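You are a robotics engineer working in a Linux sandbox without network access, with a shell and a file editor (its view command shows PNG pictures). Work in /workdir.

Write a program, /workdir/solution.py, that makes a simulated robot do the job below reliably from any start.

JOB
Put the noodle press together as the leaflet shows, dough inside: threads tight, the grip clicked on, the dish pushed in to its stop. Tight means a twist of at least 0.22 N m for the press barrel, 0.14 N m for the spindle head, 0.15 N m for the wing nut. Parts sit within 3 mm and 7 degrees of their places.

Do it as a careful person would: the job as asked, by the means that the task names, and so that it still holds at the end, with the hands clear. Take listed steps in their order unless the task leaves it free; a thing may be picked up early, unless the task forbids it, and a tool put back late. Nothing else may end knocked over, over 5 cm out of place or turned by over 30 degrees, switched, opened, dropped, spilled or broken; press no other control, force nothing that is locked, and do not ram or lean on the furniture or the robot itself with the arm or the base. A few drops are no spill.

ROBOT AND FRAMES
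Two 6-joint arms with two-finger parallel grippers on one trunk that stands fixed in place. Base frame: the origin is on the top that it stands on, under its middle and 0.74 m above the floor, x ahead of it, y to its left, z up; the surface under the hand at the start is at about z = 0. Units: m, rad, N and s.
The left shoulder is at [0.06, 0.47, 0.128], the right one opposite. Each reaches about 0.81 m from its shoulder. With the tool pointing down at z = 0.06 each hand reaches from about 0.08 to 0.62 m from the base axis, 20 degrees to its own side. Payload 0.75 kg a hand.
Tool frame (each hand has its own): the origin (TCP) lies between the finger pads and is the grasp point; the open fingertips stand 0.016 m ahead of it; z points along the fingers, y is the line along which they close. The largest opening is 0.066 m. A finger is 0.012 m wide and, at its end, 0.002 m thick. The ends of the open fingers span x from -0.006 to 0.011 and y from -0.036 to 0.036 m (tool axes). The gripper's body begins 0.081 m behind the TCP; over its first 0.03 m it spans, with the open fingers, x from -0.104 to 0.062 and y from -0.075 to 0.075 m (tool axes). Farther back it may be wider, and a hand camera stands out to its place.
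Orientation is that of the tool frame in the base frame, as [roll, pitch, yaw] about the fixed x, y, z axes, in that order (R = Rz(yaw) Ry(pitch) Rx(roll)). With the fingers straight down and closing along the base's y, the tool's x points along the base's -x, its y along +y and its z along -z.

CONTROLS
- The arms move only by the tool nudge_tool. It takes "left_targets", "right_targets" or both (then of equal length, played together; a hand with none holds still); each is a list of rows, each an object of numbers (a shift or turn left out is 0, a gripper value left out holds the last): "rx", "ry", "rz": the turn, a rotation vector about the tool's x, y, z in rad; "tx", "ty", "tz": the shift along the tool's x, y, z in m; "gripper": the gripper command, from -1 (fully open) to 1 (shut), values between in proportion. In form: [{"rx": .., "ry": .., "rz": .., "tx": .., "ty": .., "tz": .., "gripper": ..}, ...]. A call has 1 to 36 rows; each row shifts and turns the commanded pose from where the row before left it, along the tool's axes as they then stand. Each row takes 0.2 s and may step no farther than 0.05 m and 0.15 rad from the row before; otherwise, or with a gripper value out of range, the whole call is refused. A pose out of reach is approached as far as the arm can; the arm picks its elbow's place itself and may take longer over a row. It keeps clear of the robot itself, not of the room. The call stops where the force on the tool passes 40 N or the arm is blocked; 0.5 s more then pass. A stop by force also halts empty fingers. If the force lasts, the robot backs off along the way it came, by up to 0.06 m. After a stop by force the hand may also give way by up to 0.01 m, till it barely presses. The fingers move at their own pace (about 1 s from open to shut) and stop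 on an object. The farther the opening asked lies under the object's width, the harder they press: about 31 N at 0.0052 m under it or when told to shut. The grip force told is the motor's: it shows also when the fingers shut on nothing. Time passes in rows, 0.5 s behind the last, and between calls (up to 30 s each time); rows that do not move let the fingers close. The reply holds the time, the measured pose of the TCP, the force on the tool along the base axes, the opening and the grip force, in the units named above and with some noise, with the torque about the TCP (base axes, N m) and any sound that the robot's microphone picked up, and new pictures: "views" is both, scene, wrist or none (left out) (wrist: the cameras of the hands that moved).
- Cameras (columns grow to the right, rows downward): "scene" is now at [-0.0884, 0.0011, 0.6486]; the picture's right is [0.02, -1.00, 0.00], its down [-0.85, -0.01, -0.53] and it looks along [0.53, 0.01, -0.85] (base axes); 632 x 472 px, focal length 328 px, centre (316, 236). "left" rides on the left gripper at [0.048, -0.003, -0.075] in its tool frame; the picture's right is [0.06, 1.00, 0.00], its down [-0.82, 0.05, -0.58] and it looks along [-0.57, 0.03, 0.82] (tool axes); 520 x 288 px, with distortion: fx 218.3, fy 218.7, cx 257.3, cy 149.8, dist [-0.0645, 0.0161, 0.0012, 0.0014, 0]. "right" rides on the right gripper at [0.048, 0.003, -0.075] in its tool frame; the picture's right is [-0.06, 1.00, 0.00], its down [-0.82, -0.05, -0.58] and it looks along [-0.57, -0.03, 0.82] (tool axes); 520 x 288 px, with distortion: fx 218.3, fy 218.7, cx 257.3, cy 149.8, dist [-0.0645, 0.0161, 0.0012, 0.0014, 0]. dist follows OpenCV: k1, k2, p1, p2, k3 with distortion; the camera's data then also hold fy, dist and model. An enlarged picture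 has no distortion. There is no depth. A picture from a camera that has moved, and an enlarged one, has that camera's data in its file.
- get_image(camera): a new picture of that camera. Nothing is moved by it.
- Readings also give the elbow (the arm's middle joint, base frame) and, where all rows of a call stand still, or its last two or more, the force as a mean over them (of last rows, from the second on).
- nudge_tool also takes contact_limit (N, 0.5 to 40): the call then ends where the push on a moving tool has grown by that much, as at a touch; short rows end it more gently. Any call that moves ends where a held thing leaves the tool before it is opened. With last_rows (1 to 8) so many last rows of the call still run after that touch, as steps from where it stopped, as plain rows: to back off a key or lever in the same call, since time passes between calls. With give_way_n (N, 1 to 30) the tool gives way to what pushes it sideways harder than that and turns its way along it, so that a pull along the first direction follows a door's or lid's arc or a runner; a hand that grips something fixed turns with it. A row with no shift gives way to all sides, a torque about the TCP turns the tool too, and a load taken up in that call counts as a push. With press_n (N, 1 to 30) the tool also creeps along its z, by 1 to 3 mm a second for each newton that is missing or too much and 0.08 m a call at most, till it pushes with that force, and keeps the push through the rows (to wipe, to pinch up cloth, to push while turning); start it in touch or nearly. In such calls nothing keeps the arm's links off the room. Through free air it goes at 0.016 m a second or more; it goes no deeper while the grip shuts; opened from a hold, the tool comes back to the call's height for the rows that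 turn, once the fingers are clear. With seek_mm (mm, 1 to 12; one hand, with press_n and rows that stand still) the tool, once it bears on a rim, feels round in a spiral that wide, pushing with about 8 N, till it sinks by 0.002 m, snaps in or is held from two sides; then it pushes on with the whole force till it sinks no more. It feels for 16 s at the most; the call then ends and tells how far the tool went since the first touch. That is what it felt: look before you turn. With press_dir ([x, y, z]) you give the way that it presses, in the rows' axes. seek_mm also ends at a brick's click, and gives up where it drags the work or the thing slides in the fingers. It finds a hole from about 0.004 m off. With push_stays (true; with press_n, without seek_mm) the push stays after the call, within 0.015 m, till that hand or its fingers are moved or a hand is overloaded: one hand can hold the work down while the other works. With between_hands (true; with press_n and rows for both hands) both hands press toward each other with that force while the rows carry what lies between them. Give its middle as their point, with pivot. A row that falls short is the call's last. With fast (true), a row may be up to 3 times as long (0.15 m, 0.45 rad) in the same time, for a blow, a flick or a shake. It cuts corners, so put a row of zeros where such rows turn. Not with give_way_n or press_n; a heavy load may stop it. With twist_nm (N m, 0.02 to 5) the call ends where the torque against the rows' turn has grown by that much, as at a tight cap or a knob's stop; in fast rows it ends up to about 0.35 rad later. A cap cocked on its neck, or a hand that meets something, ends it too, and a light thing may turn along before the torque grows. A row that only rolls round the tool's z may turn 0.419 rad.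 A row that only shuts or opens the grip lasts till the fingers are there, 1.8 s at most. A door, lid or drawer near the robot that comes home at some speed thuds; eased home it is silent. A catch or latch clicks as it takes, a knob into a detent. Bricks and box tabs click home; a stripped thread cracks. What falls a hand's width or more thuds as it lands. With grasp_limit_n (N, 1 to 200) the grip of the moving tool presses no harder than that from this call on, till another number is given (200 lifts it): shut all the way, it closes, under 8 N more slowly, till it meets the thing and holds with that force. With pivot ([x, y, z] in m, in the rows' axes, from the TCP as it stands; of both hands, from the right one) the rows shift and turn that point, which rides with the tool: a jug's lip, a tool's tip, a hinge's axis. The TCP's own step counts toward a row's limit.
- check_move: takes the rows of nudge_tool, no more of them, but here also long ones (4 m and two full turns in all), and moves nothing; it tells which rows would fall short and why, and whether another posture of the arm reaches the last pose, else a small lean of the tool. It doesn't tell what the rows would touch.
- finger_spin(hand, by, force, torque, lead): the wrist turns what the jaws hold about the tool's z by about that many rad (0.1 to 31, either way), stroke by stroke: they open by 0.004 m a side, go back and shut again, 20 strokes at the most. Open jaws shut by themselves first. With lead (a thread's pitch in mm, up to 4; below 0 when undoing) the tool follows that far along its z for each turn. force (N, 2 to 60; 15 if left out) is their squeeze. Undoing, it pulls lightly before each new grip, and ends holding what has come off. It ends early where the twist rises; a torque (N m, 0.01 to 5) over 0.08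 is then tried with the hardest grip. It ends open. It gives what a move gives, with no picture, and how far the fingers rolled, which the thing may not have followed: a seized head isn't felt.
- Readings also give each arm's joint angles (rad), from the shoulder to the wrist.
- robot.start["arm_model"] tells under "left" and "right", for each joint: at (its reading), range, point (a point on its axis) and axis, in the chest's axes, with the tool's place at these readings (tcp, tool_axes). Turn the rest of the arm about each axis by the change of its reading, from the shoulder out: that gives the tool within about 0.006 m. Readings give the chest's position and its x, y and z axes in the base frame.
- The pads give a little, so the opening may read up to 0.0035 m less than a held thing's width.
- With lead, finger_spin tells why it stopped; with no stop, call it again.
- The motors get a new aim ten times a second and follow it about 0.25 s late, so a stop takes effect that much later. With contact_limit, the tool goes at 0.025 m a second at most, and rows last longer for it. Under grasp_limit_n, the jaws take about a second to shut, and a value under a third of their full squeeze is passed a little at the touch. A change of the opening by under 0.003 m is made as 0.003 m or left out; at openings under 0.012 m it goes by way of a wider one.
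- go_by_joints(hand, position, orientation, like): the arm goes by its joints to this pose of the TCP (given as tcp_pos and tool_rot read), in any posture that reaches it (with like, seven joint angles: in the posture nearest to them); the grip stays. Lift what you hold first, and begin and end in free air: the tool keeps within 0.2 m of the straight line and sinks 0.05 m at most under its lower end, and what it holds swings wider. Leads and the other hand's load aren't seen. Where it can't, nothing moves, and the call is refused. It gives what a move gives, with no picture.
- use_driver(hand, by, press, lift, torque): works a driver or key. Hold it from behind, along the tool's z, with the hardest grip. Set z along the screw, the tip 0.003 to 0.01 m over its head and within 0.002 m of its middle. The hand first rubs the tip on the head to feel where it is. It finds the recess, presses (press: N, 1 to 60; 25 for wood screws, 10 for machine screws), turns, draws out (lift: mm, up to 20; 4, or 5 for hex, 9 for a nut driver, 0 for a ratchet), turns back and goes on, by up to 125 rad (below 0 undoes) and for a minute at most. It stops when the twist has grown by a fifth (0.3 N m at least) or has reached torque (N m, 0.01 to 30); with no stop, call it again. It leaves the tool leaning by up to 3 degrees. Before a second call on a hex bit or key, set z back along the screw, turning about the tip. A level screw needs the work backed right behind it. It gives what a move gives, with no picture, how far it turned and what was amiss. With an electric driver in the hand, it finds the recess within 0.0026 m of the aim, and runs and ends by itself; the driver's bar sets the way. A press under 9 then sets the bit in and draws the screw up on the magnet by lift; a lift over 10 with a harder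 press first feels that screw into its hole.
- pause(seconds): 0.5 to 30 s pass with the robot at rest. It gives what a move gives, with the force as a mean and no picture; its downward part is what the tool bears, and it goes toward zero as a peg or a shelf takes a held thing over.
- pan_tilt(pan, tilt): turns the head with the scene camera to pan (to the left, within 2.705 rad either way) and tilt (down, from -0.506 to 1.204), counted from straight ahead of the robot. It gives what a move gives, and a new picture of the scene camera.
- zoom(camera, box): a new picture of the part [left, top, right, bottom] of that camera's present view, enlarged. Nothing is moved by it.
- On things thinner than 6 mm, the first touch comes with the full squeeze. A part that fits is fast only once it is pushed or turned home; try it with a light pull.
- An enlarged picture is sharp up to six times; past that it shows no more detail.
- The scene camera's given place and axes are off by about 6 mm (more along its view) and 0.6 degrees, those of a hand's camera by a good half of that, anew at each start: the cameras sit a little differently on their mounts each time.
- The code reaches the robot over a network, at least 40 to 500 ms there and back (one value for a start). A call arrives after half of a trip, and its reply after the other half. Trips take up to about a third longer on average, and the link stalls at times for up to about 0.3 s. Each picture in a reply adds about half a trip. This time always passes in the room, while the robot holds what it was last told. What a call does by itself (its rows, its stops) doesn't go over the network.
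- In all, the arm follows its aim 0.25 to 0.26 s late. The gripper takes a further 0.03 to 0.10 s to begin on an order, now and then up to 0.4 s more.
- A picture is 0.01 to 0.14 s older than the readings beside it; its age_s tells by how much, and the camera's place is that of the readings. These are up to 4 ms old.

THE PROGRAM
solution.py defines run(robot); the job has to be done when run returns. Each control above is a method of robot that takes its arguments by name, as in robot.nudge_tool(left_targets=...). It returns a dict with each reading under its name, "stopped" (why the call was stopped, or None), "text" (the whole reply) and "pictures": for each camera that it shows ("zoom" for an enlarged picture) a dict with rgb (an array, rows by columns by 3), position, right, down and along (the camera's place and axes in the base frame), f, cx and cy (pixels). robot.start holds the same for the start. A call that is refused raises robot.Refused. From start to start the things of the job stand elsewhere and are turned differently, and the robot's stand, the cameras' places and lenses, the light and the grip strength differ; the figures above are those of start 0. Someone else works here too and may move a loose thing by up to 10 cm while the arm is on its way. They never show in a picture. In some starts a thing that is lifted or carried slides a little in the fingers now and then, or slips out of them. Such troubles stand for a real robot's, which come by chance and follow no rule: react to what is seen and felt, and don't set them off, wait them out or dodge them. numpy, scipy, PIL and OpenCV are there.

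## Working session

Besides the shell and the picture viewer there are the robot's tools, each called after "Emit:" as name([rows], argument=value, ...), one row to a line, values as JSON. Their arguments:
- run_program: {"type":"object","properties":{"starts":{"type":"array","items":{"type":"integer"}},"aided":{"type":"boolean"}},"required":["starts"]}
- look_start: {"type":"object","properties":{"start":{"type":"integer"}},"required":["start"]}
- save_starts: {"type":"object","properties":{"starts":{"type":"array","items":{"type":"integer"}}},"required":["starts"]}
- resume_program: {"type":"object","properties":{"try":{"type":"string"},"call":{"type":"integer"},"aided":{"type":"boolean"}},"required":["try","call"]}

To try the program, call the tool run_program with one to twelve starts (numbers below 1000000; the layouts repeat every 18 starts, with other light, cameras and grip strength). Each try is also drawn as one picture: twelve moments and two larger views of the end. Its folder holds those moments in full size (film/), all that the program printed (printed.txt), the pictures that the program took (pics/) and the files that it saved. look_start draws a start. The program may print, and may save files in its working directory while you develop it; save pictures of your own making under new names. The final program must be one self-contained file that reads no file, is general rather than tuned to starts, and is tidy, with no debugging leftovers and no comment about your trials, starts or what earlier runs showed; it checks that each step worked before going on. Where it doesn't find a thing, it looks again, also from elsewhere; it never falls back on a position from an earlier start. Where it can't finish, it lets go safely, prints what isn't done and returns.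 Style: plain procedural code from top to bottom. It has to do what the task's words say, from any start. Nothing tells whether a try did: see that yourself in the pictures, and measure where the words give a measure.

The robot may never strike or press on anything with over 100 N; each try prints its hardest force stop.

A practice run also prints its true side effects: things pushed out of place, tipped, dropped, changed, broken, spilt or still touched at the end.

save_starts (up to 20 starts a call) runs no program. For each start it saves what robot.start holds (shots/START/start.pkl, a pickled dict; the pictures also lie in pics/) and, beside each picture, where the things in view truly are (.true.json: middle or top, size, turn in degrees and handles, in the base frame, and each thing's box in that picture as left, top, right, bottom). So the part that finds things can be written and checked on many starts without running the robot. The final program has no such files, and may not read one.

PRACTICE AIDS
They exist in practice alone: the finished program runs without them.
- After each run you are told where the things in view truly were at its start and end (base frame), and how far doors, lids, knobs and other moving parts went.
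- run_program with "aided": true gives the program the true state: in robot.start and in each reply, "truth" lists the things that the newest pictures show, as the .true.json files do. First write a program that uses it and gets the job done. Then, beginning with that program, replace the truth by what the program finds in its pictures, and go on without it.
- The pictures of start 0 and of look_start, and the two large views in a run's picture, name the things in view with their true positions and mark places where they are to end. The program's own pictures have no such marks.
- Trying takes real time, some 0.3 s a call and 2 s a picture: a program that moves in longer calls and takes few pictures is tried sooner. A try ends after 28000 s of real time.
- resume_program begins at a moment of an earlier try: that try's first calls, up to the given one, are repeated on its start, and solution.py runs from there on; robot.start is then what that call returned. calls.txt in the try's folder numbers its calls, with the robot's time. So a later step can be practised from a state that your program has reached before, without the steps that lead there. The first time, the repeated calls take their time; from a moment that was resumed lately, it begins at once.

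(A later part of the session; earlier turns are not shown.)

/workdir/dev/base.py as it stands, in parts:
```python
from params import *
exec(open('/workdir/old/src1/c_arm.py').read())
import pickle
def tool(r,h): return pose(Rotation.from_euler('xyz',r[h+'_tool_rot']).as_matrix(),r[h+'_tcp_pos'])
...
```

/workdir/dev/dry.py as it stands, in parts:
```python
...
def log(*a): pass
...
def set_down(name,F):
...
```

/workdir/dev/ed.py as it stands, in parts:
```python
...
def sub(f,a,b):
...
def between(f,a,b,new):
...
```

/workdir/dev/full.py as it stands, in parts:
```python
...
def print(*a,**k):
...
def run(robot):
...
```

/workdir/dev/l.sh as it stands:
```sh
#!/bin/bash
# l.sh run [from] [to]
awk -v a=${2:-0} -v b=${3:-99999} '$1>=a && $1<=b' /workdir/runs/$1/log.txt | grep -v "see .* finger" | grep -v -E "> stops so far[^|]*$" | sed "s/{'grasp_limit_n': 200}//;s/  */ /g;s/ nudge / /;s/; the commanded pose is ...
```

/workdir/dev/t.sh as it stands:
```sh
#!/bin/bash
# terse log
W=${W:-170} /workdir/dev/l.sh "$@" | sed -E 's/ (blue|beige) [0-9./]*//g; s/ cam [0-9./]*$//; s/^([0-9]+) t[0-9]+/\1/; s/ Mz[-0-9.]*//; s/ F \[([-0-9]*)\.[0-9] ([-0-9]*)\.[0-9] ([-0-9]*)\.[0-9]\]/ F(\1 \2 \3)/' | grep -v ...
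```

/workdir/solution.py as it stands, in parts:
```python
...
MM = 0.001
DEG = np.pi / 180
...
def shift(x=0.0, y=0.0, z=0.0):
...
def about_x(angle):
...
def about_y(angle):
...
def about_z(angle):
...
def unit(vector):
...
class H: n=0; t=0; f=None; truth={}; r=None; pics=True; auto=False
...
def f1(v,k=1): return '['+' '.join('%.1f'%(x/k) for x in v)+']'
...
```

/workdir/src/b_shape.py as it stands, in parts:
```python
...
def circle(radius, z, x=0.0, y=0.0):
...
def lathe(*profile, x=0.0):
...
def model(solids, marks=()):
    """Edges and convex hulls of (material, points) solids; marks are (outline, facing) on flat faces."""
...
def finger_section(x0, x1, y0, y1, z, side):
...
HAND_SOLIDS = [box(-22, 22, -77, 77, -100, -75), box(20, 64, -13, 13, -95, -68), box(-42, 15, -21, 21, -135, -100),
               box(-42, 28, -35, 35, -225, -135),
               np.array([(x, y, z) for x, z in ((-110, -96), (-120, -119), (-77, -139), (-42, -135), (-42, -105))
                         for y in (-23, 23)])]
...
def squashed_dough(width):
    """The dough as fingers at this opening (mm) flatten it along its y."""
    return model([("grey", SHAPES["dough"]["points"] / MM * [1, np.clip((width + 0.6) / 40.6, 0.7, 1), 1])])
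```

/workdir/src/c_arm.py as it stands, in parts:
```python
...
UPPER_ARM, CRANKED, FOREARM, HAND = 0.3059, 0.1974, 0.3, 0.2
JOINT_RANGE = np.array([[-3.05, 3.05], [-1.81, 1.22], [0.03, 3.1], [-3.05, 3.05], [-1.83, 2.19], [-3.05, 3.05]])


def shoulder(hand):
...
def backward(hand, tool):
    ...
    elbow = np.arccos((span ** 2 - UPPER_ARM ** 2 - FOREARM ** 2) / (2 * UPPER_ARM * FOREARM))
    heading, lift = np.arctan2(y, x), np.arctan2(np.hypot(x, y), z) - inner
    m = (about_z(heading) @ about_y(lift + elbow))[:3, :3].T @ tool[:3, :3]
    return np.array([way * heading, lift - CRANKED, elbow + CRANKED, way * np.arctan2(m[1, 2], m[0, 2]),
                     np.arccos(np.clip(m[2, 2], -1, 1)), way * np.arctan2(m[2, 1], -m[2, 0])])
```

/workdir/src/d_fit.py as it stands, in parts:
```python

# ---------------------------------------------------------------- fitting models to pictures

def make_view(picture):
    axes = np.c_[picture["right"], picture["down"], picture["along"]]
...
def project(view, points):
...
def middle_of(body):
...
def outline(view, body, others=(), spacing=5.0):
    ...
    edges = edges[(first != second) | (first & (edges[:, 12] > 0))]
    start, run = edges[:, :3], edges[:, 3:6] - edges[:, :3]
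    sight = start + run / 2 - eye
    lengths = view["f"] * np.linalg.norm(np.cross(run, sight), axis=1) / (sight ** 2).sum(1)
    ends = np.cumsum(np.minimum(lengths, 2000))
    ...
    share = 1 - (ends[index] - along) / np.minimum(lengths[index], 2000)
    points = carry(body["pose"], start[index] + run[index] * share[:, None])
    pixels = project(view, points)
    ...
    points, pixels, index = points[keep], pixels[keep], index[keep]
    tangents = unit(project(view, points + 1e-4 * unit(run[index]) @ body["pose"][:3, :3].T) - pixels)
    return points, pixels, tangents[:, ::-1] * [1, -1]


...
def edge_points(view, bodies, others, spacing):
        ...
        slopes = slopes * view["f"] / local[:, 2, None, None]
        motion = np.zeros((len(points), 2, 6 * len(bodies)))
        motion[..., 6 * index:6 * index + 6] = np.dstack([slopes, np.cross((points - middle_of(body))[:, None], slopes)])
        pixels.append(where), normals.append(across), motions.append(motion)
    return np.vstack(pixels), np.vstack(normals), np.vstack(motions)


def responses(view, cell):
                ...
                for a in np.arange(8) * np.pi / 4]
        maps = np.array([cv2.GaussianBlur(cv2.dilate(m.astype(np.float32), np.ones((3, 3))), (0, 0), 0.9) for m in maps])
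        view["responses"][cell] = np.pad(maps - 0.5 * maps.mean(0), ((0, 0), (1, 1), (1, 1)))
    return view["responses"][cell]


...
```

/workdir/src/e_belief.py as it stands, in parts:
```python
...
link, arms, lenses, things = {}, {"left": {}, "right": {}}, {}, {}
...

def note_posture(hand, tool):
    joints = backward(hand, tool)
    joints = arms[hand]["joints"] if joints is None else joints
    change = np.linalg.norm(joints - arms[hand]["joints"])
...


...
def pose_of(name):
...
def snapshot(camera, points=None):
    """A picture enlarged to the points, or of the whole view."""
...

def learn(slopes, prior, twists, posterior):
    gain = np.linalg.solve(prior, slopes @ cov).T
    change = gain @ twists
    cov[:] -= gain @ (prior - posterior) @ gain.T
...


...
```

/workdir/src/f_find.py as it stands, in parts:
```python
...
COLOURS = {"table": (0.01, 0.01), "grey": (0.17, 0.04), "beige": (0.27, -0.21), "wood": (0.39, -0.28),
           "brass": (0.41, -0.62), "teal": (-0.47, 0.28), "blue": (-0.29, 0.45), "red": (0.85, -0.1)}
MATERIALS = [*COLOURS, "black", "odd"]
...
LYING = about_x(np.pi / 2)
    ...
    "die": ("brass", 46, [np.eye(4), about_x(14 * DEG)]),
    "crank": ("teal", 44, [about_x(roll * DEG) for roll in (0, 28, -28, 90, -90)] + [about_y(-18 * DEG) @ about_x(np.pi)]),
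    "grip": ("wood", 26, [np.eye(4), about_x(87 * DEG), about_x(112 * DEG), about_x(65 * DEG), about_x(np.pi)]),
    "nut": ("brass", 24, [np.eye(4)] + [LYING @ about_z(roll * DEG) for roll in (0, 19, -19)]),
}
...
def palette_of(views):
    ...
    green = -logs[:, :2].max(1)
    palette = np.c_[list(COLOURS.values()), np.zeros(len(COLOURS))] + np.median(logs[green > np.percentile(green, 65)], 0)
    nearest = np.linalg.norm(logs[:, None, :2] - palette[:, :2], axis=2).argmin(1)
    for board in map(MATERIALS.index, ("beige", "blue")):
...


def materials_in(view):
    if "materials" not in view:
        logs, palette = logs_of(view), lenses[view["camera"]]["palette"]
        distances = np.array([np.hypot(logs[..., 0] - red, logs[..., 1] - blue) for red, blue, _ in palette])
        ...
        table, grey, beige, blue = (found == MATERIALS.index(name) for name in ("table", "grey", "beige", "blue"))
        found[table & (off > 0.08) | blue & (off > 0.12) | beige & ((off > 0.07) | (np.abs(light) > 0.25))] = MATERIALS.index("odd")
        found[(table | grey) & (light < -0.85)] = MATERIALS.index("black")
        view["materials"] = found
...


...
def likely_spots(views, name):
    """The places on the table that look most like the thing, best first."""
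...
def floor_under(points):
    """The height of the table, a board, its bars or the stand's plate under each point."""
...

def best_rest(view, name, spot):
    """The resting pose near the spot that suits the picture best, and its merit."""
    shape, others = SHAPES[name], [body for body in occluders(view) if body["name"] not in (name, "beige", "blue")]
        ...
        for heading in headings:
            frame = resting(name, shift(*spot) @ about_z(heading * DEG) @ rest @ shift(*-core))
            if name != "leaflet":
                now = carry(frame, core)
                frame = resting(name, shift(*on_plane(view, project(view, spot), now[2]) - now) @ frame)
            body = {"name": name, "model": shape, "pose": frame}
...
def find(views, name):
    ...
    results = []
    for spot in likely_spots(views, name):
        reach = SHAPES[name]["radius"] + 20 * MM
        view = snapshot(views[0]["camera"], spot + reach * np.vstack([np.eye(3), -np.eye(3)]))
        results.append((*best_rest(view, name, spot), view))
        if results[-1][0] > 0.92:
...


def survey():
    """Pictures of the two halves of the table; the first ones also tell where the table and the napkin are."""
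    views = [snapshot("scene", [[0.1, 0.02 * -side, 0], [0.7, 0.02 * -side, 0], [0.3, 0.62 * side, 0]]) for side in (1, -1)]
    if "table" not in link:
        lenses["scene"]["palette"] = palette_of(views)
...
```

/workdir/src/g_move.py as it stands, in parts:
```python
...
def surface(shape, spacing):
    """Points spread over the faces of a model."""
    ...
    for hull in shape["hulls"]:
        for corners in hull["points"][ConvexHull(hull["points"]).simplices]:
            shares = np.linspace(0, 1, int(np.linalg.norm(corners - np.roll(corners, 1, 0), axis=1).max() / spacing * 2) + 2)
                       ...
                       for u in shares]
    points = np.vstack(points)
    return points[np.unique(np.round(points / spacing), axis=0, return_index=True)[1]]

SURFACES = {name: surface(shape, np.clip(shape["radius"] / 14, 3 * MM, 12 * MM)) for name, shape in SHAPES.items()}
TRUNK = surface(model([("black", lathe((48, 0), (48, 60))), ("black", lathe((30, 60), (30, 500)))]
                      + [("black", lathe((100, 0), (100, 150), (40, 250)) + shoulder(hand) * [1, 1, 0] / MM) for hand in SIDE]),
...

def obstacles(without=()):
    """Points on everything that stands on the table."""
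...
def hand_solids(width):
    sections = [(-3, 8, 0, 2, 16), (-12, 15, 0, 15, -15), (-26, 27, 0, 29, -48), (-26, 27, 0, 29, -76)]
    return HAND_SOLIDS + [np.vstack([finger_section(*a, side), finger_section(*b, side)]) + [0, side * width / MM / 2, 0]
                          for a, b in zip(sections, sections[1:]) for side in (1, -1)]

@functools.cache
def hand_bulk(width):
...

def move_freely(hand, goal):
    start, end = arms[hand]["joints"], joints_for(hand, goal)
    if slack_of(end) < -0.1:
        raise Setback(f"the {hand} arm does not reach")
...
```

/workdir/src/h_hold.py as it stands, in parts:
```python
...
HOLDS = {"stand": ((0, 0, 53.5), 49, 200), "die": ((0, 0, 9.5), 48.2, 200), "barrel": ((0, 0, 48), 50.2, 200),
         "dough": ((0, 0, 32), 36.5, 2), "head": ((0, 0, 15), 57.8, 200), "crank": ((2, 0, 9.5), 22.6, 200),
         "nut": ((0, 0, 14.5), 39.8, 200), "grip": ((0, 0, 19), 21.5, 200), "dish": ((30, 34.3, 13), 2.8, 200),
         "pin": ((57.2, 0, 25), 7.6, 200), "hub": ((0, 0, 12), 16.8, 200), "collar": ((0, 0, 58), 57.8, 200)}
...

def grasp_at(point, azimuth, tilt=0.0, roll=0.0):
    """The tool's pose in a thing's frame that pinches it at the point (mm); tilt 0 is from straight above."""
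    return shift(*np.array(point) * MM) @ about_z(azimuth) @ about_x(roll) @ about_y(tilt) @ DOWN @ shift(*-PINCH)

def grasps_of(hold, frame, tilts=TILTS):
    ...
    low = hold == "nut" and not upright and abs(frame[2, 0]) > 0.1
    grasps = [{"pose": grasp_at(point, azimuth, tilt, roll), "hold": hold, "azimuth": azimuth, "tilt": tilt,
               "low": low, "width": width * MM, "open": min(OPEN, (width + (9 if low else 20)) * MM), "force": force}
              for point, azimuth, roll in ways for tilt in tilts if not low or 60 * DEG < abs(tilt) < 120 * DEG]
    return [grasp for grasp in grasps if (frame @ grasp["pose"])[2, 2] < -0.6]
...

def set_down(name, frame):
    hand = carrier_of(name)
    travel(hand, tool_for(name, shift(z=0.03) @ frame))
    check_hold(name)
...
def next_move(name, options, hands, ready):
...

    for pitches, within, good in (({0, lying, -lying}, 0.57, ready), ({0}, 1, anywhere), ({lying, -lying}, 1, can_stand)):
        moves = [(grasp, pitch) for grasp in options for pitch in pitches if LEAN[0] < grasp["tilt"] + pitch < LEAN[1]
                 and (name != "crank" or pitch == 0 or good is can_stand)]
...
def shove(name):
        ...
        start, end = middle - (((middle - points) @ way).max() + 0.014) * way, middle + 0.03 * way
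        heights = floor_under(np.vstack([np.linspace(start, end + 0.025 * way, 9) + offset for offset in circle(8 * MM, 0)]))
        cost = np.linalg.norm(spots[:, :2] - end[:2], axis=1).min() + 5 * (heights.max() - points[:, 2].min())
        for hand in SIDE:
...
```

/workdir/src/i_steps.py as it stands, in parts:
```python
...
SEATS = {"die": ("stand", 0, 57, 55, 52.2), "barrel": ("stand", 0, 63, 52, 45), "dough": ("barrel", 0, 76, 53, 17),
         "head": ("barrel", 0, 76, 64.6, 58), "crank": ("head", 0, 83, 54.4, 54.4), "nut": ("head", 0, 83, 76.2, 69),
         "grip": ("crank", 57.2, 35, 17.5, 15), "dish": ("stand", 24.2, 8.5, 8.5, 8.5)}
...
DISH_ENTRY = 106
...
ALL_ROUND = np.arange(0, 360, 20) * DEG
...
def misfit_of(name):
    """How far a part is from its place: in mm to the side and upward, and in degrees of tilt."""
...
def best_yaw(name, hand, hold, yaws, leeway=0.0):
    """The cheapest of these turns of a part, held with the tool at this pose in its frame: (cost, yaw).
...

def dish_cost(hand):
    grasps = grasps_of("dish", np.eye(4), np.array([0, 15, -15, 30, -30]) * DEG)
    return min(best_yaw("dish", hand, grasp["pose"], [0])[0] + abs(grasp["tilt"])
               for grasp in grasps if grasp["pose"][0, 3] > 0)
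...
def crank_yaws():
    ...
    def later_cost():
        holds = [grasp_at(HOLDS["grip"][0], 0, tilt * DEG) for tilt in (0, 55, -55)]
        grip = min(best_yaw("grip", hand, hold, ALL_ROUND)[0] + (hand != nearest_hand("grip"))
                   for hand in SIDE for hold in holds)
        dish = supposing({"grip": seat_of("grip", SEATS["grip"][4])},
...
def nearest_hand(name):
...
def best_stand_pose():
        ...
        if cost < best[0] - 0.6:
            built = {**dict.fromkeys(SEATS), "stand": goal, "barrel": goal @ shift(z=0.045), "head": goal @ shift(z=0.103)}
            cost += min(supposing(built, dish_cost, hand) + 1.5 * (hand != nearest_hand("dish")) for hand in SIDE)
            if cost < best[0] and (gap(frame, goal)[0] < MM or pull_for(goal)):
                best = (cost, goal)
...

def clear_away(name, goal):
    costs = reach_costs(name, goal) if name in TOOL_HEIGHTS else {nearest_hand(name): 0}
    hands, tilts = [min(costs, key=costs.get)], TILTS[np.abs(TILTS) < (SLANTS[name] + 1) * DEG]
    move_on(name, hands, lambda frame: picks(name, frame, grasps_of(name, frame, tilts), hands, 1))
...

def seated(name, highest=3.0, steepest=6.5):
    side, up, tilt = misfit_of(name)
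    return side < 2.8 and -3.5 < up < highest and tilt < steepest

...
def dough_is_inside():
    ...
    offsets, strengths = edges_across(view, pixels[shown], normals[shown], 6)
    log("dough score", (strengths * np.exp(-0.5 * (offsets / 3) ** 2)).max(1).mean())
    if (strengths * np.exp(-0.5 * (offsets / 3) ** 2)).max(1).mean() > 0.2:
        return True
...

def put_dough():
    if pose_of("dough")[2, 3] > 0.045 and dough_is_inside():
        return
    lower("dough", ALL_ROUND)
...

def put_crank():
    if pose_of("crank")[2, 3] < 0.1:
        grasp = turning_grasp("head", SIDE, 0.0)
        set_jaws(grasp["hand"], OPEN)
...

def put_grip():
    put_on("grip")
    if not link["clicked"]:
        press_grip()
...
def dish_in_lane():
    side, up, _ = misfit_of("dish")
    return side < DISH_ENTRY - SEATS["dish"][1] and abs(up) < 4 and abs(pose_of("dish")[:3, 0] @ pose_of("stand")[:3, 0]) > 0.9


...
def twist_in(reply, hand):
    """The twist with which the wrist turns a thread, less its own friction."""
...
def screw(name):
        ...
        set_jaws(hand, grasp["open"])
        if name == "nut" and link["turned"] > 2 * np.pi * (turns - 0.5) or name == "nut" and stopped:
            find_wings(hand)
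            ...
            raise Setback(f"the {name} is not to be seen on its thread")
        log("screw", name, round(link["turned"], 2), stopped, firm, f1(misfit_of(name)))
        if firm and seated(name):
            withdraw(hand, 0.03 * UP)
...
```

```bash
cd /workdir; cat > /tmp/e.py <<'E'
exec(open('/workdir/dev/ed.py').read())
sub('c_arm.py','''JOINT_RANGE = np.array([[-3.05, 3.05], [-1.81, 1.22], [0.03, 3.1], [-3.05, 3.05], [-1.83, 2.19], [-3.05, 3.05]])
''','')
sub('c_arm.py','''    heading, lift = np.arctan2(y, x), np.arctan2(np.hypot(x, y), z) - inner
    m = (about_z(heading) @ about_y(lift + elbow))[:3, :3].T @ tool[:3, :3]
    return np.array([way * heading, lift - CRANKED,''','''    heading, lean = np.arctan2(y, x), np.arctan2(np.hypot(x, y), z) - inner
    m = (about_z(heading) @ about_y(lean + elbow))[:3, :3].T @ tool[:3, :3]
    return np.array([way * heading, lean - CRANKED,''')
sub('b_shape.py','''[1, np.clip((width + 0.6) / 40.6, 0.7, 1), 1])])
''','''[1, np.clip((width + 0.6) / 40.6, 0.7, 1), 1])])

''')
sub('d_fit.py','''
# ---------------------------------------------------------------- fitting models''','''

# ---------------------------------------------------------------- fitting models''')
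sub('d_fit.py','''    start, run = edges[:, :3], edges[:, 3:6] - edges[:, :3]
    sight = start + run / 2 - eye
    lengths = view["f"] * np.linalg.norm(np.cross(run, sight), axis=1)''','''    start, span = edges[:, :3], edges[:, 3:6] - edges[:, :3]
    sight = start + span / 2 - eye
    lengths = view["f"] * np.linalg.norm(np.cross(span, sight), axis=1)''')
sub('d_fit.py','start[index] + run[index] * share','start[index] + span[index] * share')
sub('d_fit.py','unit(run[index])','unit(span[index])')
sub('d_fit.py','''        motion = np.zeros((len(points), 2, 6 * len(bodies)))
        motion[..., 6 * index:6 * index + 6] = np.dstack([slopes, np.cross((points - middle_of(body))[:, None], slopes)])
        pixels.append(where), normals.append(across), motions.append(motion)
''','''        motion, levers = np.zeros((len(points), 2, 6 * len(bodies))), points - middle_of(body)
        motion[..., 6 * index:6 * index + 6] = np.dstack([slopes, np.cross(levers[:, None], slopes)])
        pixels.append(where)
        normals.append(across)
        motions.append(motion)
''')
sub('d_fit.py','''        maps = np.array([cv2.GaussianBlur(cv2.dilate(m.astype(np.float32), np.ones((3, 3))), (0, 0), 0.9) for m in maps])
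''','''        maps = np.array([cv2.GaussianBlur(cv2.dilate(np.float32(m), np.ones((3, 3))), (0, 0), 0.9) for m in maps])
''')
sub('f_find.py','''    "crank": ("teal", 44, [about_x(roll * DEG) for roll in (0, 28, -28, 90, -90)] + [about_y(-18 * DEG) @ about_x(np.pi)]),
''','''    "crank": ("teal", 44, [about_x(angle * DEG) for angle in (0, 28, -28, 90, -90)]
              + [about_y(-18 * DEG) @ about_x(np.pi)]),
''')
sub('f_find.py','[LYING @ about_z(roll * DEG) for roll in (0, 19, -19)]','[LYING @ about_z(angle * DEG) for angle in (0, 19, -19)]')
sub('f_find.py','''    palette = np.c_[list(COLOURS.values()), np.zeros(len(COLOURS))] + np.median(logs[green > np.percentile(green, 65)], 0)
''','''    table = np.median(logs[green > np.percentile(green, 65)], 0)
    palette = np.c_[list(COLOURS.values()), np.zeros(len(COLOURS))] + table
''')
sub('f_find.py','''        found[table & (off > 0.08) | blue & (off > 0.12) | beige & ((off > 0.07) | (np.abs(light) > 0.25))] = MATERIALS.index("odd")
''','''        odd = table & (off > 0.08) | blue & (off > 0.12) | beige & ((off > 0.07) | (np.abs(light) > 0.25))
        found[odd] = MATERIALS.index("odd")
''')
sub('f_find.py','''def materials_in(view):
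''','''def materials_in(view):
    """For each pixel, the index of the material whose colour it has."""
''')
sub('f_find.py','''    views = [snapshot("scene", [[0.1, 0.02 * -side, 0], [0.7, 0.02 * -side, 0], [0.3, 0.62 * side, 0]]) for side in (1, -1)]
''','''    views = [snapshot("scene", [[0.1, -0.02 * side, 0], [0.7, -0.02 * side, 0], [0.3, 0.62 * side, 0]])
             for side in (1, -1)]
''')
sub('f_find.py','''def best_rest(view, name, spot):
    """The resting pose near the spot that''','''def best_rest(view, name, place):
    """The resting pose near the place that''')
sub('f_find.py','shift(*spot) @ about_z(heading','shift(*place) @ about_z(heading')
sub('f_find.py','project(view, spot), now[2])','project(view, place), now[2])')
sub('f_find.py','''    for spot in likely_spots(views, name):''','''    for place in likely_spots(views, name):''')
sub('f_find.py','''spot + reach * np.vstack''','''place + reach * np.vstack''')
sub('f_find.py','''best_rest(view, name, spot), view''','''best_rest(view, name, place), view''')
between('g_move.py','''        for corners in hull["points"][ConvexHull''','''    points = np.vstack(points)''','''        for a, b, c in hull["points"][ConvexHull(hull["points"]).simplices]:
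            shares = np.linspace(0, 1, int(np.linalg.norm([a - b, b - c, c - a], axis=1).max() / spacing * 2) + 2)
            points += [a + (b - a) * u + np.outer(shares[shares <= 1.001 - u], c - a) for u in shares]
''')
between('g_move.py','TRUNK = surface(','def obstacles','''ARM_BASES = [lathe((100, 0), (100, 150), (40, 250)) + shoulder(hand) * [1, 1, 0] / MM for hand in SIDE]
TRUNK_SOLIDS = [lathe((48, 0), (48, 60)), lathe((30, 60), (30, 500)), *ARM_BASES]
TRUNK = surface(model([("black", solid) for solid in TRUNK_SOLIDS]), 15 * MM)


''')
between('g_move.py','''    return HAND_SOLIDS + [np.vstack([finger_section(*a''','@functools.cache','''    fingers = [np.vstack([finger_section(*a, side), finger_section(*b, side)]) + [0, side * width / MM / 2, 0]
               for a, b in zip(sections, sections[1:]) for side in (1, -1)]
    return HAND_SOLIDS + fingers


''')
sub('g_move.py','''def move_freely(hand, goal):
''','''def move_freely(hand, goal):
    """Moves to the goal with as wide a berth round all things as can be had."""
''')
sub('h_hold.py','''def grasp_at(point, azimuth, tilt=0.0, roll=0.0):''','''def grasp_at(point, azimuth, tilt=0.0, bank=0.0):''')
sub('h_hold.py','''about_x(roll) @ about_y(tilt)''','''about_x(bank) @ about_y(tilt)''')
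sub('h_hold.py','''grasp_at(point, azimuth, tilt, roll), "hold"''','''grasp_at(point, azimuth, tilt, bank), "hold"''')
sub('h_hold.py','''for point, azimuth, roll in ways''','''for point, azimuth, bank in ways''')
sub('h_hold.py','''    for pitches, within, good in (({0, lying, -lying}, 0.57, ready), ({0}, 1, anywhere), ({lying, -lying}, 1, can_stand)):
''','''    aims = ({0, lying, -lying}, 0.57, ready), ({0}, 1, anywhere), ({lying, -lying}, 1, can_stand)
    for pitches, within, good in aims:
''')
sub('h_hold.py','''        heights = floor_under(np.vstack([np.linspace(start, end + 0.025 * way, 9) + offset for offset in circle(8 * MM, 0)]))
''','''        track = np.linspace(start, end + 0.025 * way, 9)
        heights = floor_under(np.vstack([track + offset for offset in circle(8 * MM, 0)]))
''')
sub('i_steps.py','''        holds = [grasp_at(HOLDS["grip"][0], 0, tilt * DEG) for tilt in (0, 55, -55)]
        grip = min(best_yaw("grip", hand, hold, ALL_ROUND)[0] + (hand != nearest_hand("grip"))
                   for hand in SIDE for hold in holds)''','''        grasps = [grasp_at(HOLDS["grip"][0], 0, tilt * DEG) for tilt in (0, 55, -55)]
        grip = min(best_yaw("grip", hand, grasp, ALL_ROUND)[0] + (hand != nearest_hand("grip"))
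                   for hand in SIDE for grasp in grasps)''')
sub('i_steps.py','''            built = {**dict.fromkeys(SEATS), "stand": goal, "barrel": goal @ shift(z=0.045), "head": goal @ shift(z=0.103)}
''','''            built = {**dict.fromkeys(SEATS), "stand": goal,
                     "barrel": goal @ shift(z=0.045), "head": goal @ shift(z=0.103)}
''')
sub('i_steps.py','''    return side < DISH_ENTRY - SEATS["dish"][1] and abs(up) < 4 and abs(pose_of("dish")[:3, 0] @ pose_of("stand")[:3, 0]) > 0.9
''','''    lengthwise = abs(pose_of("dish")[:3, 0] @ pose_of("stand")[:3, 0]) > 0.9
    return side < DISH_ENTRY - SEATS["dish"][1] and abs(up) < 4 and lengthwise
''')
sub('i_steps.py','''    log("dough score", (strengths * np.exp(-0.5 * (offsets / 3) ** 2)).max(1).mean())
''','')
sub('i_steps.py','''        log("screw", name, round(link["turned"], 2), stopped, firm, f1(misfit_of(name)))
''','')
sub('i_steps.py','''        if name == "nut" and link["turned"] > 2 * np.pi * (turns - 0.5) or name == "nut" and stopped:''','''        if name == "nut" and (stopped or link["turned"] > 2 * np.pi * (turns - 0.5)):''')
sub('i_steps.py','''def seated(name, highest=3.0, steepest=6.5):
''','''def seated(name, highest=3.0, steepest=6.5):
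    """Whether the part sits in its place, at most so many mm high and so many degrees askew."""
''')
sub('i_steps.py','''def put_dough():
''','''def put_dough():
    """Lowers the dough into the barrel with a light grip, and lets it slide down."""
''')
sub('i_steps.py','''def put_crank():
''','''def put_crank():
    """Looks how the spindle's square is turned, and sets the crank on it."""
''')
sub('i_steps.py','''def put_grip():
''','''def put_grip():
    """Sets the grip on the crank's pin and clicks it home."""
''')
sub('i_steps.py','''def clear_away(name, goal):
''','''def clear_away(name, goal):
    """Moves a part out of the stand's way, to where the hand that will put it on can take it."""
''')
sub('i_steps.py','''def dish_cost(hand):
''','''def dish_cost(hand):
    """How hard it is for this hand to slide the dish in."""
''')
sub('e_belief.py','''def note_posture(hand, tool):
''','''def note_posture(hand, tool):
    """Takes note of an arm's posture; what was known of its slack fades as it moves."""
''')
sub('e_belief.py','''def learn(slopes, prior, twists, posterior):
''','''def learn(slopes, prior, twists, posterior):
    """Carries the result of a fit over into the filter."""
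''')
sub('h_hold.py','''def set_down(name, frame):
''','''def set_down(name, frame):
    """Sets the held part down at this pose and looks whether it stays."""
''')
E
python /tmp/e.py; cat >> dev/full.py <<'E'
_tighten=tighten
def tighten(hand,twist):
    r=_tighten(hand,twist); log('  TIGHT',hand,'%.2f'%twist,r,'felt %.2f'%twist_in(H.r,hand),'turned %.2f'%link['turned']); return r
_stroke=stroke
def stroke(name,hand):
    r=_stroke(name,hand); log('  stroke',name,'%.2f'%link['turned'],r,f1(misfit_of(name))); return r
_dii=dough_is_inside
def dough_is_inside():
    r=_dii(); log('  DOUGH inside',r); return r
E
awk 'length>120 {print FILENAME": "FNR": "length}' src/*.py; grep -n JOINT_RANGE dev/*.py | head -3; python dev/build.py final; python - <<'E'
import re
s=open('/workdir/solution.py').read()
for m in re.finditer(r'(\n+)(# -----[^\n]*)(\n+)',s): print(len(m.group(1)),len(m.group(3)),m.group(2)[66:])
E
python dev/dry.py "[1,16]" | cut -c1-250; python dev/build.py dev
```

```text
2284 lines
3 2  poses
3 2  shapes, in mm
3 2  the arms' geometry
4 2  fitting models to pictures
3 1  what the robot believes
3 2  finding things
3 2  moving the arms
3 2  keeping clear
3 2  choosing a grasp
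3 2  taking and setting down
3 2  fetching a part
3 2  planning the way onto the press
3 2  bringing the stand within reach
3 2  putting parts on
3 2  screwing
3 2  looking round and recovering
3 2  the job
1 grip:R-90(0.1)>(27,-23 LYING) stand:L-15(0.3)>(260,-25 +0 gap21) die:L+0(0.0) barrel:L-70(1.0) [R 0.27] dough:L+15(0.8) head:L+15(0.2) [R 0.28] crank:L-15(1.3) nut:R-90(3.0) [R 0.30] grip:R-70(0.9) dish:R+30(1.7) | 49s ['the die 29s', 'the dish 7s'
16 die:L+0(0.0) barrel:L+70(1.2) [L 0.27] dough:L+40(1.1) head:L+0(0.0) [L 0.26] crank:R+0(0.2)>(13,8) crank:L-15(0.4) nut:R+90(3.0) [L 0.20] grip:L+55(0.9) dish:R-15(1.6) | 65s ['the die 50s']
2398 lines
```

```bash
cd /workdir; sed -i '1{/^$/d}' src/d_fit.py; python dev/build.py dev
```

```text
2397 lines
```

Emit:
run_program(starts=[24,25,26,29,34,45,28,30])

```text
start 24: the program ran to its end; ended at 1441 s after 649 calls; force stops 0; side effects: none; picture: runs/043_start24/film.png
truly, at the start (base frame, m): noodle press stand middle [0.426, 0.102, 0.028], turned -89.0 degrees; noodle die middle [0.243, 0.32, 0.005], turned -81.0 degrees; dough roll middle [0.376, 0.226, 0.027], turned 51.0 degrees; crank middle [0.293, -0.06, 0.01], turned -174.0 degrees; noodle dish middle [0.286, -0.376, 0.018], turned 63.0 degrees; press barrel middle [0.352, 0.357, 0.046], turned 90.0 degrees; spindle head middle [0.437, 0.365, 0.037], turned 27.0 degrees; wing nut middle [0.228, -0.267, 0.008], turned -18.0 degrees; crank grip middle [0.524, -0.103, 0.011], turned -152.0 degrees; blue prep board middle [0.361, -0.237, 0.008], turned -93.0 degrees; beige prep board middle [0.412, 0.356, 0.004], turned -90.0 degrees; noodle press leaflet middle [0.643, 0.075, 0.133], turned -90.0 degrees
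truly, at the end (base frame, m): noodle press stand middle [0.288, 0.056, 0.028], turned -97.0 degrees; noodle die middle [0.31, 0.054, 0.057], turned 133.0 degrees; dough roll middle [0.31, 0.053, 0.081], turned -154.0 degrees; crank middle [0.322, 0.079, 0.174], turned 63.0 degrees; noodle dish middle [0.286, 0.057, 0.018], turned -97.0 degrees; press barrel middle [0.31, 0.054, 0.082], turned -70.0 degrees; spindle head middle [0.31, 0.054, 0.143], turned 65.0 degrees; wing nut middle [0.31, 0.054, 0.183], turned 130.0 degrees; crank grip middle [0.335, 0.105, 0.189], turned 14.0 degrees; napkin middle [0.394, 0.653, 0.019], its own corners [[0.389, 0.667, 0.001], [0.329, 0.582, 0.001], [0.484, 0.616, 0.001], [0.448, 0.78, -0.017]], 23% lying open; beige prep board middle [0.412, 0.356, 0.004], turned -90.0 degrees; blue prep board middle [0.364, -0.234, 0.008], turned -94.0 degrees
649 t1438 The noodle press is put together.

start 25: the program ran to its end; ended at 1029 s after 535 calls; force stops 0; side effects: none; picture: runs/043_start25/film.png
truly, at the start (base frame, m): noodle press stand middle [0.422, 0.043, 0.028], turned 112.0 degrees; noodle die middle [0.408, 0.181, 0.013], turned 78.0 degrees; dough roll middle [0.178, 0.179, 0.019], turned 123.0 degrees; crank middle [0.37, -0.449, 0.017], turned 137.0 degrees; noodle dish middle [0.481, -0.362, 0.018], turned -164.0 degrees; press barrel middle [0.374, 0.324, 0.036], turned -93.0 degrees; spindle head middle [0.455, 0.255, 0.049], turned 88.0 degrees; wing nut middle [0.339, -0.086, 0.009], turned -23.0 degrees; crank grip middle [0.498, -0.15, 0.019], turned -125.0 degrees; beige prep board middle [0.407, 0.302, 0.004], turned -92.0 degrees; blue prep board middle [0.403, -0.273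, 0.008], turned -89.0 degrees; noodle press leaflet middle [0.642, 0.012, 0.133], turned -90.0 degrees
truly, at the end (base frame, m): noodle press stand middle [0.211, 0.001, 0.028], turned 93.0 degrees; noodle die middle [0.189, 0.0, 0.057], turned 3.0 degrees; crank middle [0.177, 0.025, 0.174], turned 115.0 degrees; noodle dish middle [0.213, 0.002, 0.018], turned 93.0 degrees; press barrel middle [0.189, 0.0, 0.082], turned -36.0 degrees; spindle head middle [0.189, 0.0, 0.143], turned -153.0 degrees; wing nut middle [0.189, 0.0, 0.183], turned 178.0 degrees; crank grip middle [0.165, 0.051, 0.189], turned -70.0 degrees; napkin middle [0.394, 0.603, 0.019], its own corners [[0.389, 0.617, 0.001], [0.329, 0.532, 0.001], [0.484, 0.566, 0.001], [0.448, 0.73, -0.017]], 23% lying open; beige prep board middle [0.407, 0.302, 0.004], turned -92.0 degrees; blue prep board middle [0.403, -0.273, 0.008], turned -89.0 degrees
535 t1028 The noodle press is put together.

start 26: the program ran to its end; ended at 1165 s after 573 calls; force stops 0; side effects: none; picture: runs/043_start26/film.png
truly, at the start (base frame, m): noodle press stand middle [0.321, 0.087, 0.028], turned -25.0 degrees; noodle die middle [0.352, 0.451, 0.013], turned 104.0 degrees; dough roll middle [0.361, 0.248, 0.027], turned -34.0 degrees; crank middle [0.128, -0.259, 0.025], turned 77.0 degrees; noodle dish middle [0.261, -0.342, 0.017], turned 151.0 degrees; press barrel middle [0.241, 0.338, 0.036], turned -146.0 degrees; spindle head middle [0.329, 0.343, 0.037], turned 78.0 degrees; wing nut middle [0.417, -0.174, 0.009], turned -104.0 degrees; crank grip middle [0.298, -0.101, 0.019], turned -157.0 degrees; blue prep board middle [0.239, -0.194, 0.008], turned -94.0 degrees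; noodle press leaflet middle [0.542, 0.086, 0.133], turned -87.0 degrees; beige prep board middle [0.295, 0.357, 0.004], turned -89.0 degrees
truly, at the end (base frame, m): noodle press stand middle [0.221, 0.064, 0.028], turned -22.0 degrees; noodle die middle [0.23, 0.085, 0.057], turned -148.0 degrees; dough roll middle [0.229, 0.085, 0.081], turned 18.0 degrees; crank middle [0.247, 0.107, 0.174], turned 52.0 degrees; noodle dish middle [0.22, 0.063, 0.018], turned -22.0 degrees; press barrel middle [0.23, 0.085, 0.082], turned -16.0 degrees; spindle head middle [0.23, 0.085, 0.143], turned 53.0 degrees; wing nut middle [0.23, 0.085, 0.183], turned 175.0 degrees; crank grip middle [0.265, 0.129, 0.189], turned -88.0 degrees; napkin middle [0.293, 0.653, 0.019], its own corners [[0.288, 0.667, 0.001], [0.229, 0.582, 0.001], [0.384, 0.616, 0.001], [0.348, 0.78, -0.017]], 23% lying open; beige prep board middle [0.295, 0.357, 0.004], turned -89.0 degrees; blue prep board middle [0.239, -0.194, 0.008], turned -94.0 degrees
65 t144 the die: the die is not where it was
573 t1163 The noodle press is put together.

start 29: the program ran to its end; ended at 969 s after 532 calls; force stops 0; side effects: none; picture: runs/043_start29/film.png
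truly, at the start (base frame, m): noodle press stand middle [0.373, 0.024, 0.028], turned 85.0 degrees; noodle die middle [0.211, 0.482, 0.005], turned -52.0 degrees; dough roll middle [0.216, 0.165, 0.023], turned 97.0 degrees; crank middle [0.426, -0.227, 0.025], turned -53.0 degrees; noodle dish middle [0.256, -0.327, 0.018], turned 155.0 degrees; press barrel middle [0.334, 0.327, 0.036], turned -90.0 degrees; spindle head middle [0.328, 0.262, 0.037], turned -126.0 degrees; wing nut middle [0.177, -0.077, 0.009], turned 139.0 degrees; crank grip middle [0.338, -0.069, 0.011], turned 172.0 degrees; beige prep board middle [0.317, 0.297, 0.004], turned -111.0 degrees; blue prep board middle [0.363, -0.244, 0.008], turned -90.0 degrees; noodle press leaflet middle [0.593, 0.025, 0.133], turned -90.0 degrees
truly, at the end (base frame, m): noodle press stand middle [0.248, 0.042, 0.028], turned 80.0 degrees; crank middle [0.245, 0.067, 0.174], turned 48.0 degrees; noodle dish middle [0.25, 0.042, 0.018], turned 81.0 degrees; press barrel middle [0.227, 0.046, 0.082], turned -161.0 degrees; spindle head middle [0.227, 0.046, 0.143], turned 49.0 degrees; wing nut middle [0.227, 0.046, 0.183], turned 29.0 degrees; crank grip middle [0.264, 0.088, 0.189], turned -105.0 degrees; napkin middle [0.343, 0.603, 0.019], its own corners [[0.338, 0.617, 0.001], [0.279, 0.532, 0.001], [0.434, 0.566, 0.001], [0.398, 0.73, -0.017]], 23% lying open; beige prep board middle [0.317, 0.297, 0.004], turned -111.0 degrees; blue prep board middle [0.363, -0.244, 0.008], turned -90.0 degrees
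532 t968 The noodle press is put together.

start 34: the program ran to its end; ended at 1158 s after 610 calls; force stops 0; side effects: none; picture: runs/043_start34/film.png
truly, at the start (base frame, m): noodle press stand middle [0.357, 0.08, 0.028], turned -60.0 degrees; noodle die middle [0.399, 0.434, 0.013], turned -79.0 degrees; dough roll middle [0.218, 0.412, 0.023], turned 41.0 degrees; crank middle [0.193, -0.136, 0.023], turned 144.0 degrees; noodle dish middle [0.374, -0.373, 0.018], turned 70.0 degrees; press barrel middle [0.287, 0.303, 0.036], turned -178.0 degrees; spindle head middle [0.398, 0.315, 0.049], turned 90.0 degrees; wing nut middle [0.415, -0.171, 0.016], turned -90.0 degrees; crank grip middle [0.229, 0.057, 0.011], turned -54.0 degrees; beige prep board middle [0.348, 0.36, 0.004], turned -90.0 degrees; noodle press leaflet middle [0.592, 0.056, 0.133], turned -87.0 degrees; blue prep board middle [0.322, -0.253, 0.008], turned -90.0 degrees
truly, at the end (base frame, m): noodle press stand middle [0.282, 0.036, 0.028], turned -56.0 degrees; noodle die middle [0.3, 0.047, 0.057], turned -111.0 degrees; crank middle [0.3, 0.076, 0.174], turned 89.0 degrees; noodle dish middle [0.279, 0.036, 0.018], turned -56.0 degrees; press barrel middle [0.3, 0.048, 0.082], turned 145.0 degrees; spindle head middle [0.3, 0.048, 0.143], turned 0.0 degrees; wing nut middle [0.3, 0.048, 0.183], turned 150.0 degrees; crank grip middle [0.3, 0.105, 0.189], turned 144.0 degrees; napkin middle [0.343, 0.653, 0.019], its own corners [[0.338, 0.667, 0.001], [0.279, 0.582, 0.001], [0.434, 0.616, 0.001], [0.398, 0.78, -0.017]], 23% lying open; beige prep board middle [0.348, 0.36, 0.004], turned -90.0 degrees; blue prep board middle [0.322, -0.252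, 0.008], turned -90.0 degrees
610 t1157 The noodle press is put together.

start 45: the program ran to its end; ended at 1366 s after 643 calls; force stops 0; side effects: none; picture: runs/043_start45/film.png
truly, at the start (base frame, m): noodle press stand middle [0.348, -0.025, 0.028], turned -90.0 degrees; noodle die middle [0.321, 0.083, 0.005], turned -90.0 degrees; dough roll middle [0.332, 0.363, 0.027], turned -136.0 degrees; crank middle [0.261, -0.123, 0.017], turned -172.0 degrees; noodle dish middle [0.402, -0.428, 0.018], turned -40.0 degrees; press barrel middle [0.288, 0.26, 0.046], turned 90.0 degrees; spindle head middle [0.387, 0.239, 0.037], turned 61.0 degrees; wing nut middle [0.195, -0.189, 0.009], turned 130.0 degrees; crank grip middle [0.366, -0.104, 0.011], turned -99.0 degrees; beige prep board middle [0.348, 0.26, 0.004], turned -90.0 degrees; blue prep board middle [0.359, -0.311, 0.008], turned -89.0 degrees; noodle press leaflet middle [0.593, -0.025, 0.133], turned -90.0 degrees
truly, at the end (base frame, m): noodle press stand middle [0.22, -0.027, 0.028], turned -95.0 degrees; noodle die middle [0.242, -0.029, 0.057], turned -77.0 degrees; dough roll middle [0.243, -0.029, 0.081], turned 25.0 degrees; crank middle [0.267, -0.039, 0.174], turned -23.0 degrees; noodle dish middle [0.219, -0.026, 0.018], turned -95.0 degrees; press barrel middle [0.242, -0.029, 0.082], turned -26.0 degrees; spindle head middle [0.242, -0.029, 0.143], turned 158.0 degrees; wing nut middle [0.242, -0.029, 0.182], turned 77.0 degrees; crank grip middle [0.294, -0.051, 0.189], turned 142.0 degrees; napkin middle [0.343, 0.553, 0.019], its own corners [[0.338, 0.567, 0.001], [0.279, 0.482, 0.001], [0.434, 0.516, 0.001], [0.398, 0.68, -0.017]],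 23% lying open; blue prep board middle [0.359, -0.311, 0.008], turned -89.0 degrees; beige prep board middle [0.348, 0.26, 0.004], turned -90.0 degrees
66 t161 the die: the stand is not between the fingers
601 t1275 the dish: stopped in row 7 (right hand): the held thing left the tool; the commanded pose is now the measured one
643 t1364 The noodle press is put together.

start 28: the program ran to its end; ended at 1230 s after 661 calls; force stops 0; side effects: none; picture: runs/043_start28/film.png
truly, at the start (base frame, m): noodle press stand middle [0.439, 0.031, 0.028], turned -94.0 degrees; noodle die middle [0.359, 0.196, 0.009], turned 95.0 degrees; dough roll middle [0.29, 0.462, 0.027], turned 117.0 degrees; crank middle [0.262, -0.174, 0.017], turned -119.0 degrees; noodle dish middle [0.28, -0.342, 0.018], turned -146.0 degrees; press barrel middle [0.34, 0.35, 0.046], turned 92.0 degrees; spindle head middle [0.438, 0.348, 0.037], turned -64.0 degrees; wing nut middle [0.26, -0.031, 0.009], turned 133.0 degrees; crank grip middle [0.341, -0.148, 0.019], turned 61.0 degrees; beige prep board middle [0.4, 0.352, 0.004], turned -88.0 degrees; blue prep board middle [0.395, -0.259, 0.008], turned -97.0 degrees; noodle press leaflet middle [0.643, 0.025, 0.133], turned -90.0 degrees
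truly, at the end (base frame, m): noodle press stand middle [0.269, 0.048, 0.028], turned -95.0 degrees; noodle die middle [0.29, 0.046, 0.057], turned 114.0 degrees; dough roll middle [0.291, 0.046, 0.081], turned 146.0 degrees; crank middle [0.302, 0.072, 0.174], turned 66.0 degrees; noodle dish middle [0.267, 0.049, 0.018], turned 86.0 degrees; press barrel middle [0.291, 0.046, 0.082], turned -127.0 degrees; spindle head middle [0.291, 0.046, 0.143], turned 158.0 degrees; wing nut middle [0.291, 0.046, 0.183], turned 58.0 degrees; crank grip middle [0.313, 0.098, 0.189], turned -68.0 degrees; napkin middle [0.394, 0.603, 0.019], its own corners [[0.389, 0.617, 0.001], [0.329, 0.532, 0.001], [0.484, 0.566, 0.001], [0.448, 0.73, -0.017]], 23% lying open; beige prep board middle [0.4, 0.352, 0.004], turned -88.0 degrees; blue prep board middle [0.398, -0.259, 0.008], turned -98.0 degrees
71 t144 the die: the stand is not between the fingers
369 t685 the crank: stopped in row 6 (right hand): the held thing left the tool; the commanded pose is now the measured one
661 t1229 The noodle press is put together.

start 30: the program ran to its end; ended at 1143 s after 588 calls; force stops 0; side effects: none; picture: runs/043_start30/film.png
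truly, at the start (base frame, m): noodle press stand middle [0.436, -0.124, 0.028], turned 82.0 degrees; noodle die middle [0.166, 0.34, 0.005], turned -160.0 degrees; dough roll middle [0.267, 0.147, 0.027], turned 148.0 degrees; crank middle [0.291, -0.071, 0.017], turned 110.0 degrees; noodle dish middle [0.42, -0.483, 0.018], turned 102.0 degrees; press barrel middle [0.371, 0.271, 0.036], turned 87.0 degrees; spindle head middle [0.403, 0.194, 0.049], turned 97.0 degrees; wing nut middle [0.352, -0.286, 0.016], turned 33.0 degrees; crank grip middle [0.533, -0.273, 0.011], turned -124.0 degrees; beige prep board middle [0.349, 0.233, 0.004], turned -83.0 degrees; noodle press leaflet middle [0.65, -0.052, 0.133], turned -91.0 degrees; blue prep board middle [0.381, -0.381, 0.008], turned -83.0 degrees
truly, at the end (base frame, m): noodle press stand middle [0.254, -0.023, 0.028], turned 83.0 degrees; crank middle [0.22, -0.045, 0.174], turned -118.0 degrees; noodle dish middle [0.257, -0.023, 0.018], turned 83.0 degrees; press barrel middle [0.233, -0.02, 0.082], turned 31.0 degrees; spindle head middle [0.233, -0.02, 0.143], turned -27.0 degrees; wing nut middle [0.233, -0.02, 0.182], turned -165.0 degrees; crank grip middle [0.206, -0.071, 0.189], turned -12.0 degrees; napkin middle [0.393, 0.503, 0.019], its own corners [[0.388, 0.517, 0.001], [0.329, 0.432, 0.001], [0.484, 0.466, 0.001], [0.448, 0.63, -0.017]], 23% lying open; blue prep board middle [0.385, -0.378, 0.008], turned -84.0 degrees; beige prep board middle [0.349, 0.233, 0.004], turned -83.0 degrees
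556 t1090 the dish: the dish does not seem to sit in its place
588 t1141 The noodle press is put together.
```

```bash
cd /workdir; grep -l -i "crack" runs/043*/log.txt; for r in 24 25 26 29 34 45 28 30; do echo == $r $(grep -E "TIGHT|DOUGH|snap" runs/043_start$r/log.txt | sed -E 's/^[0-9]+ t[0-9]+ +//; s/TIGHT (left|right) //; s/turned/t/; s/felt //; s/> heard: //' | tr '\n' ';'); done; W=150 dev/t.sh 043_start45 56 72 | cut -c1-150;  W=150 dev/t.sh 043_start28 62 76 | cut -c1-150
```

```text
== 24 0.44 True 0.47 t 12.77;DOUGH inside True;0.28 True 0.35 t 12.60;0.30 True 0.30 t 39.01;snap;
== 25 0.44 True 0.49 t 13.05;DOUGH inside True;0.28 True 0.31 t 12.65;0.30 True 0.39 t 38.78;snap;
== 26 0.44 True 0.48 t 12.79;DOUGH inside True;0.28 True 0.38 t 12.59;0.30 True 0.32 t 38.79;snap;
== 29 0.44 True 0.46 t 12.65;DOUGH inside True;0.28 True 0.40 t 12.64;0.30 True 0.32 t 38.63;snap;
== 34 0.44 True 0.48 t 12.94;DOUGH inside True;0.28 True 0.37 t 12.65;0.30 True 0.30 t 39.30;snap;
== 45 0.44 True 0.46 t 12.66;DOUGH inside True;0.28 True 0.31 t 12.63;0.30 True 0.32 t 38.67;snap;
== 28 0.44 True 0.46 t 12.66;DOUGH inside True;0.28 True 0.51 t 12.65;0.30 True 0.39 t 38.72;snap;
== 30 0.44 True 0.47 t 12.66;DOUGH inside True;0.28 True 0.36 t 12.60;0.30 True 0.37 t 38.77;snap;

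56 see right crank 0.74/0.5
56 DO drag_stand [260.0 -37.5 0.0] z[0.0 0.0]^ yaw180
56 DO take stand R-15 c0.3
57 R 1 [349.0 -219.7 86.2] z[-0.1 1.8]v yaw-60 F(0 0 0) w66.0/0 
58 R 9 [376.7 -48.0 128.2] z[0.1 14.1]v yaw-92 F(-8 -11 -3) w66.0/0 
59 see right stand 0.67/2.1 die 0.81/3.6
60 R 7 [378.7 -38.8 90.5] z[0.9 14.4]v yaw-92 F(0 1 4) w66.0/0 
61 see right stand 0.71/0.6 head 0.66/1.1 barrel 0.74/0.6 die 0.83/0.6
62 R 6 [377.8 -31.2 62.3] z[1.9 14.4]v yaw-91 F(0 1 3) w66.0/0 
63 R 1 [373.8 -28.8 61.6] z[1.6 14.5]v yaw-91 F(-2 -2 4) w57.0/24 
64 R 1 [373.8 -28.8 61.6] z[1.6 14.5]v yaw-91 F(-1 -2 4) w57.0/24 
65 R 1 [373.8 -28.8 61.6] z[1.6 14.5]v yaw-91 F(-2 -1 4) w57.0/24 
66 R 4 [373.7 -28.8 61.7] z[1.7 14.5]v yaw-91 F(3 3 -8) w57.0/25 
66 PRINT the die: the stand is not between the fingers
67 R 1 [374.4 -29.2 65.6] z[1.9 14.6]v yaw-91 F(0 2 -5) w66.0/0 
68 R 9 [372.3 -43.5 113.4] z[1.9 14.6]v yaw-91 F(0 1 -5) w66.0/0 
69 R 21 [245.7 -500.9 280.4] z[0.5 1.5]v yaw180 F(4 1 4) w66.0/0 
71 see scene stand 0.78/0.8 head 0.78/0.3 dough 0.79/0.4 barrel 0.74/0.3 die 0.75/0.2
71 see scene stand 0.73/0.1 dish 0.82/0.2 crank 0.81/0.4 grip 0.52/0.5 nut 0.77/0.1
71 DO drag_stand [260.0 -37.5 0.2] z[0.0 0.0]^ yaw180
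71 DO take stand R+15 c0.4
72 R 1 [244.5 -501.4 279.7] z[0.4 1.6]v yaw180 F(2 0 2) w66.0/0 


62 see left stand 0.67/0.5 dish 0.85/1.3 grip 0.76/0.8
63 L 6 [463.1 39.9 63.1] z[1.1 -21.3]v yaw90 F(-1 3 6) w66.0/0 
64 L 4 [464.4 38.6 63.7] z[1.9 -21.8]v yaw90 F(14 -11 0) w66.0/0 
65 L 4 [463.1 36.9 63.5] z[1.6 -21.6]v yaw90 F(-7 8 1) w65.7/0 
66 L 4 [457.9 37.1 62.3] z[0.8 -21.3]v yaw90 F(12 -12 -1) w66.0/0 
67 L 4 [459.0 36.6 62.2] z[1.0 -21.4]v yaw90 F(-11 10 1) w66.0/0 
68 L 1 [457.5 35.4 62.6] z[0.6 -21.3]v yaw90 F(-12 10 2) w56.7/34 
69 L 1 [457.5 35.4 62.6] z[0.6 -21.3]v yaw90 F(-11 10 2) w56.7/33 
70 L 1 [457.5 35.4 62.6] z[0.6 -21.3]v yaw90 F(-11 10 2) w56.7/33 
71 L 4 [457.4 36.6 62.6] z[0.5 -20.9]v yaw90 F(0 -1 -7) w56.7/33 
71 PRINT the die: the stand is not between the fingers
72 L 1 [457.6 36.5 64.1] z[0.5 -20.9]v yaw90 F(-1 1 -5) w66.0/0 
73 L 9 [456.6 55.4 108.0] z[0.2 -20.5]v yaw90 F(2 -2 -4) w66.0/0 
74 L 21 [246.9 502.1 278.2] z[1.0 -1.3]v yaw180 F(4 0 5) w66.0/0 
76 see scene stand 0.79/0.2 head 0.85/0.1 dough 0.81/0.2 barrel 0.77/0.1 die 0.89/0.1 nut 0.73/1.2
76 see scene stand 0.79/0.1 dish 0.88/0.1 crank 0.89/0.1 grip 0.85/0.1
76 DO drag_stand [290.0 50.0 0.5] z[0.0 0.0]^ yaw177
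76 DO take stand L-22 c0.5
```

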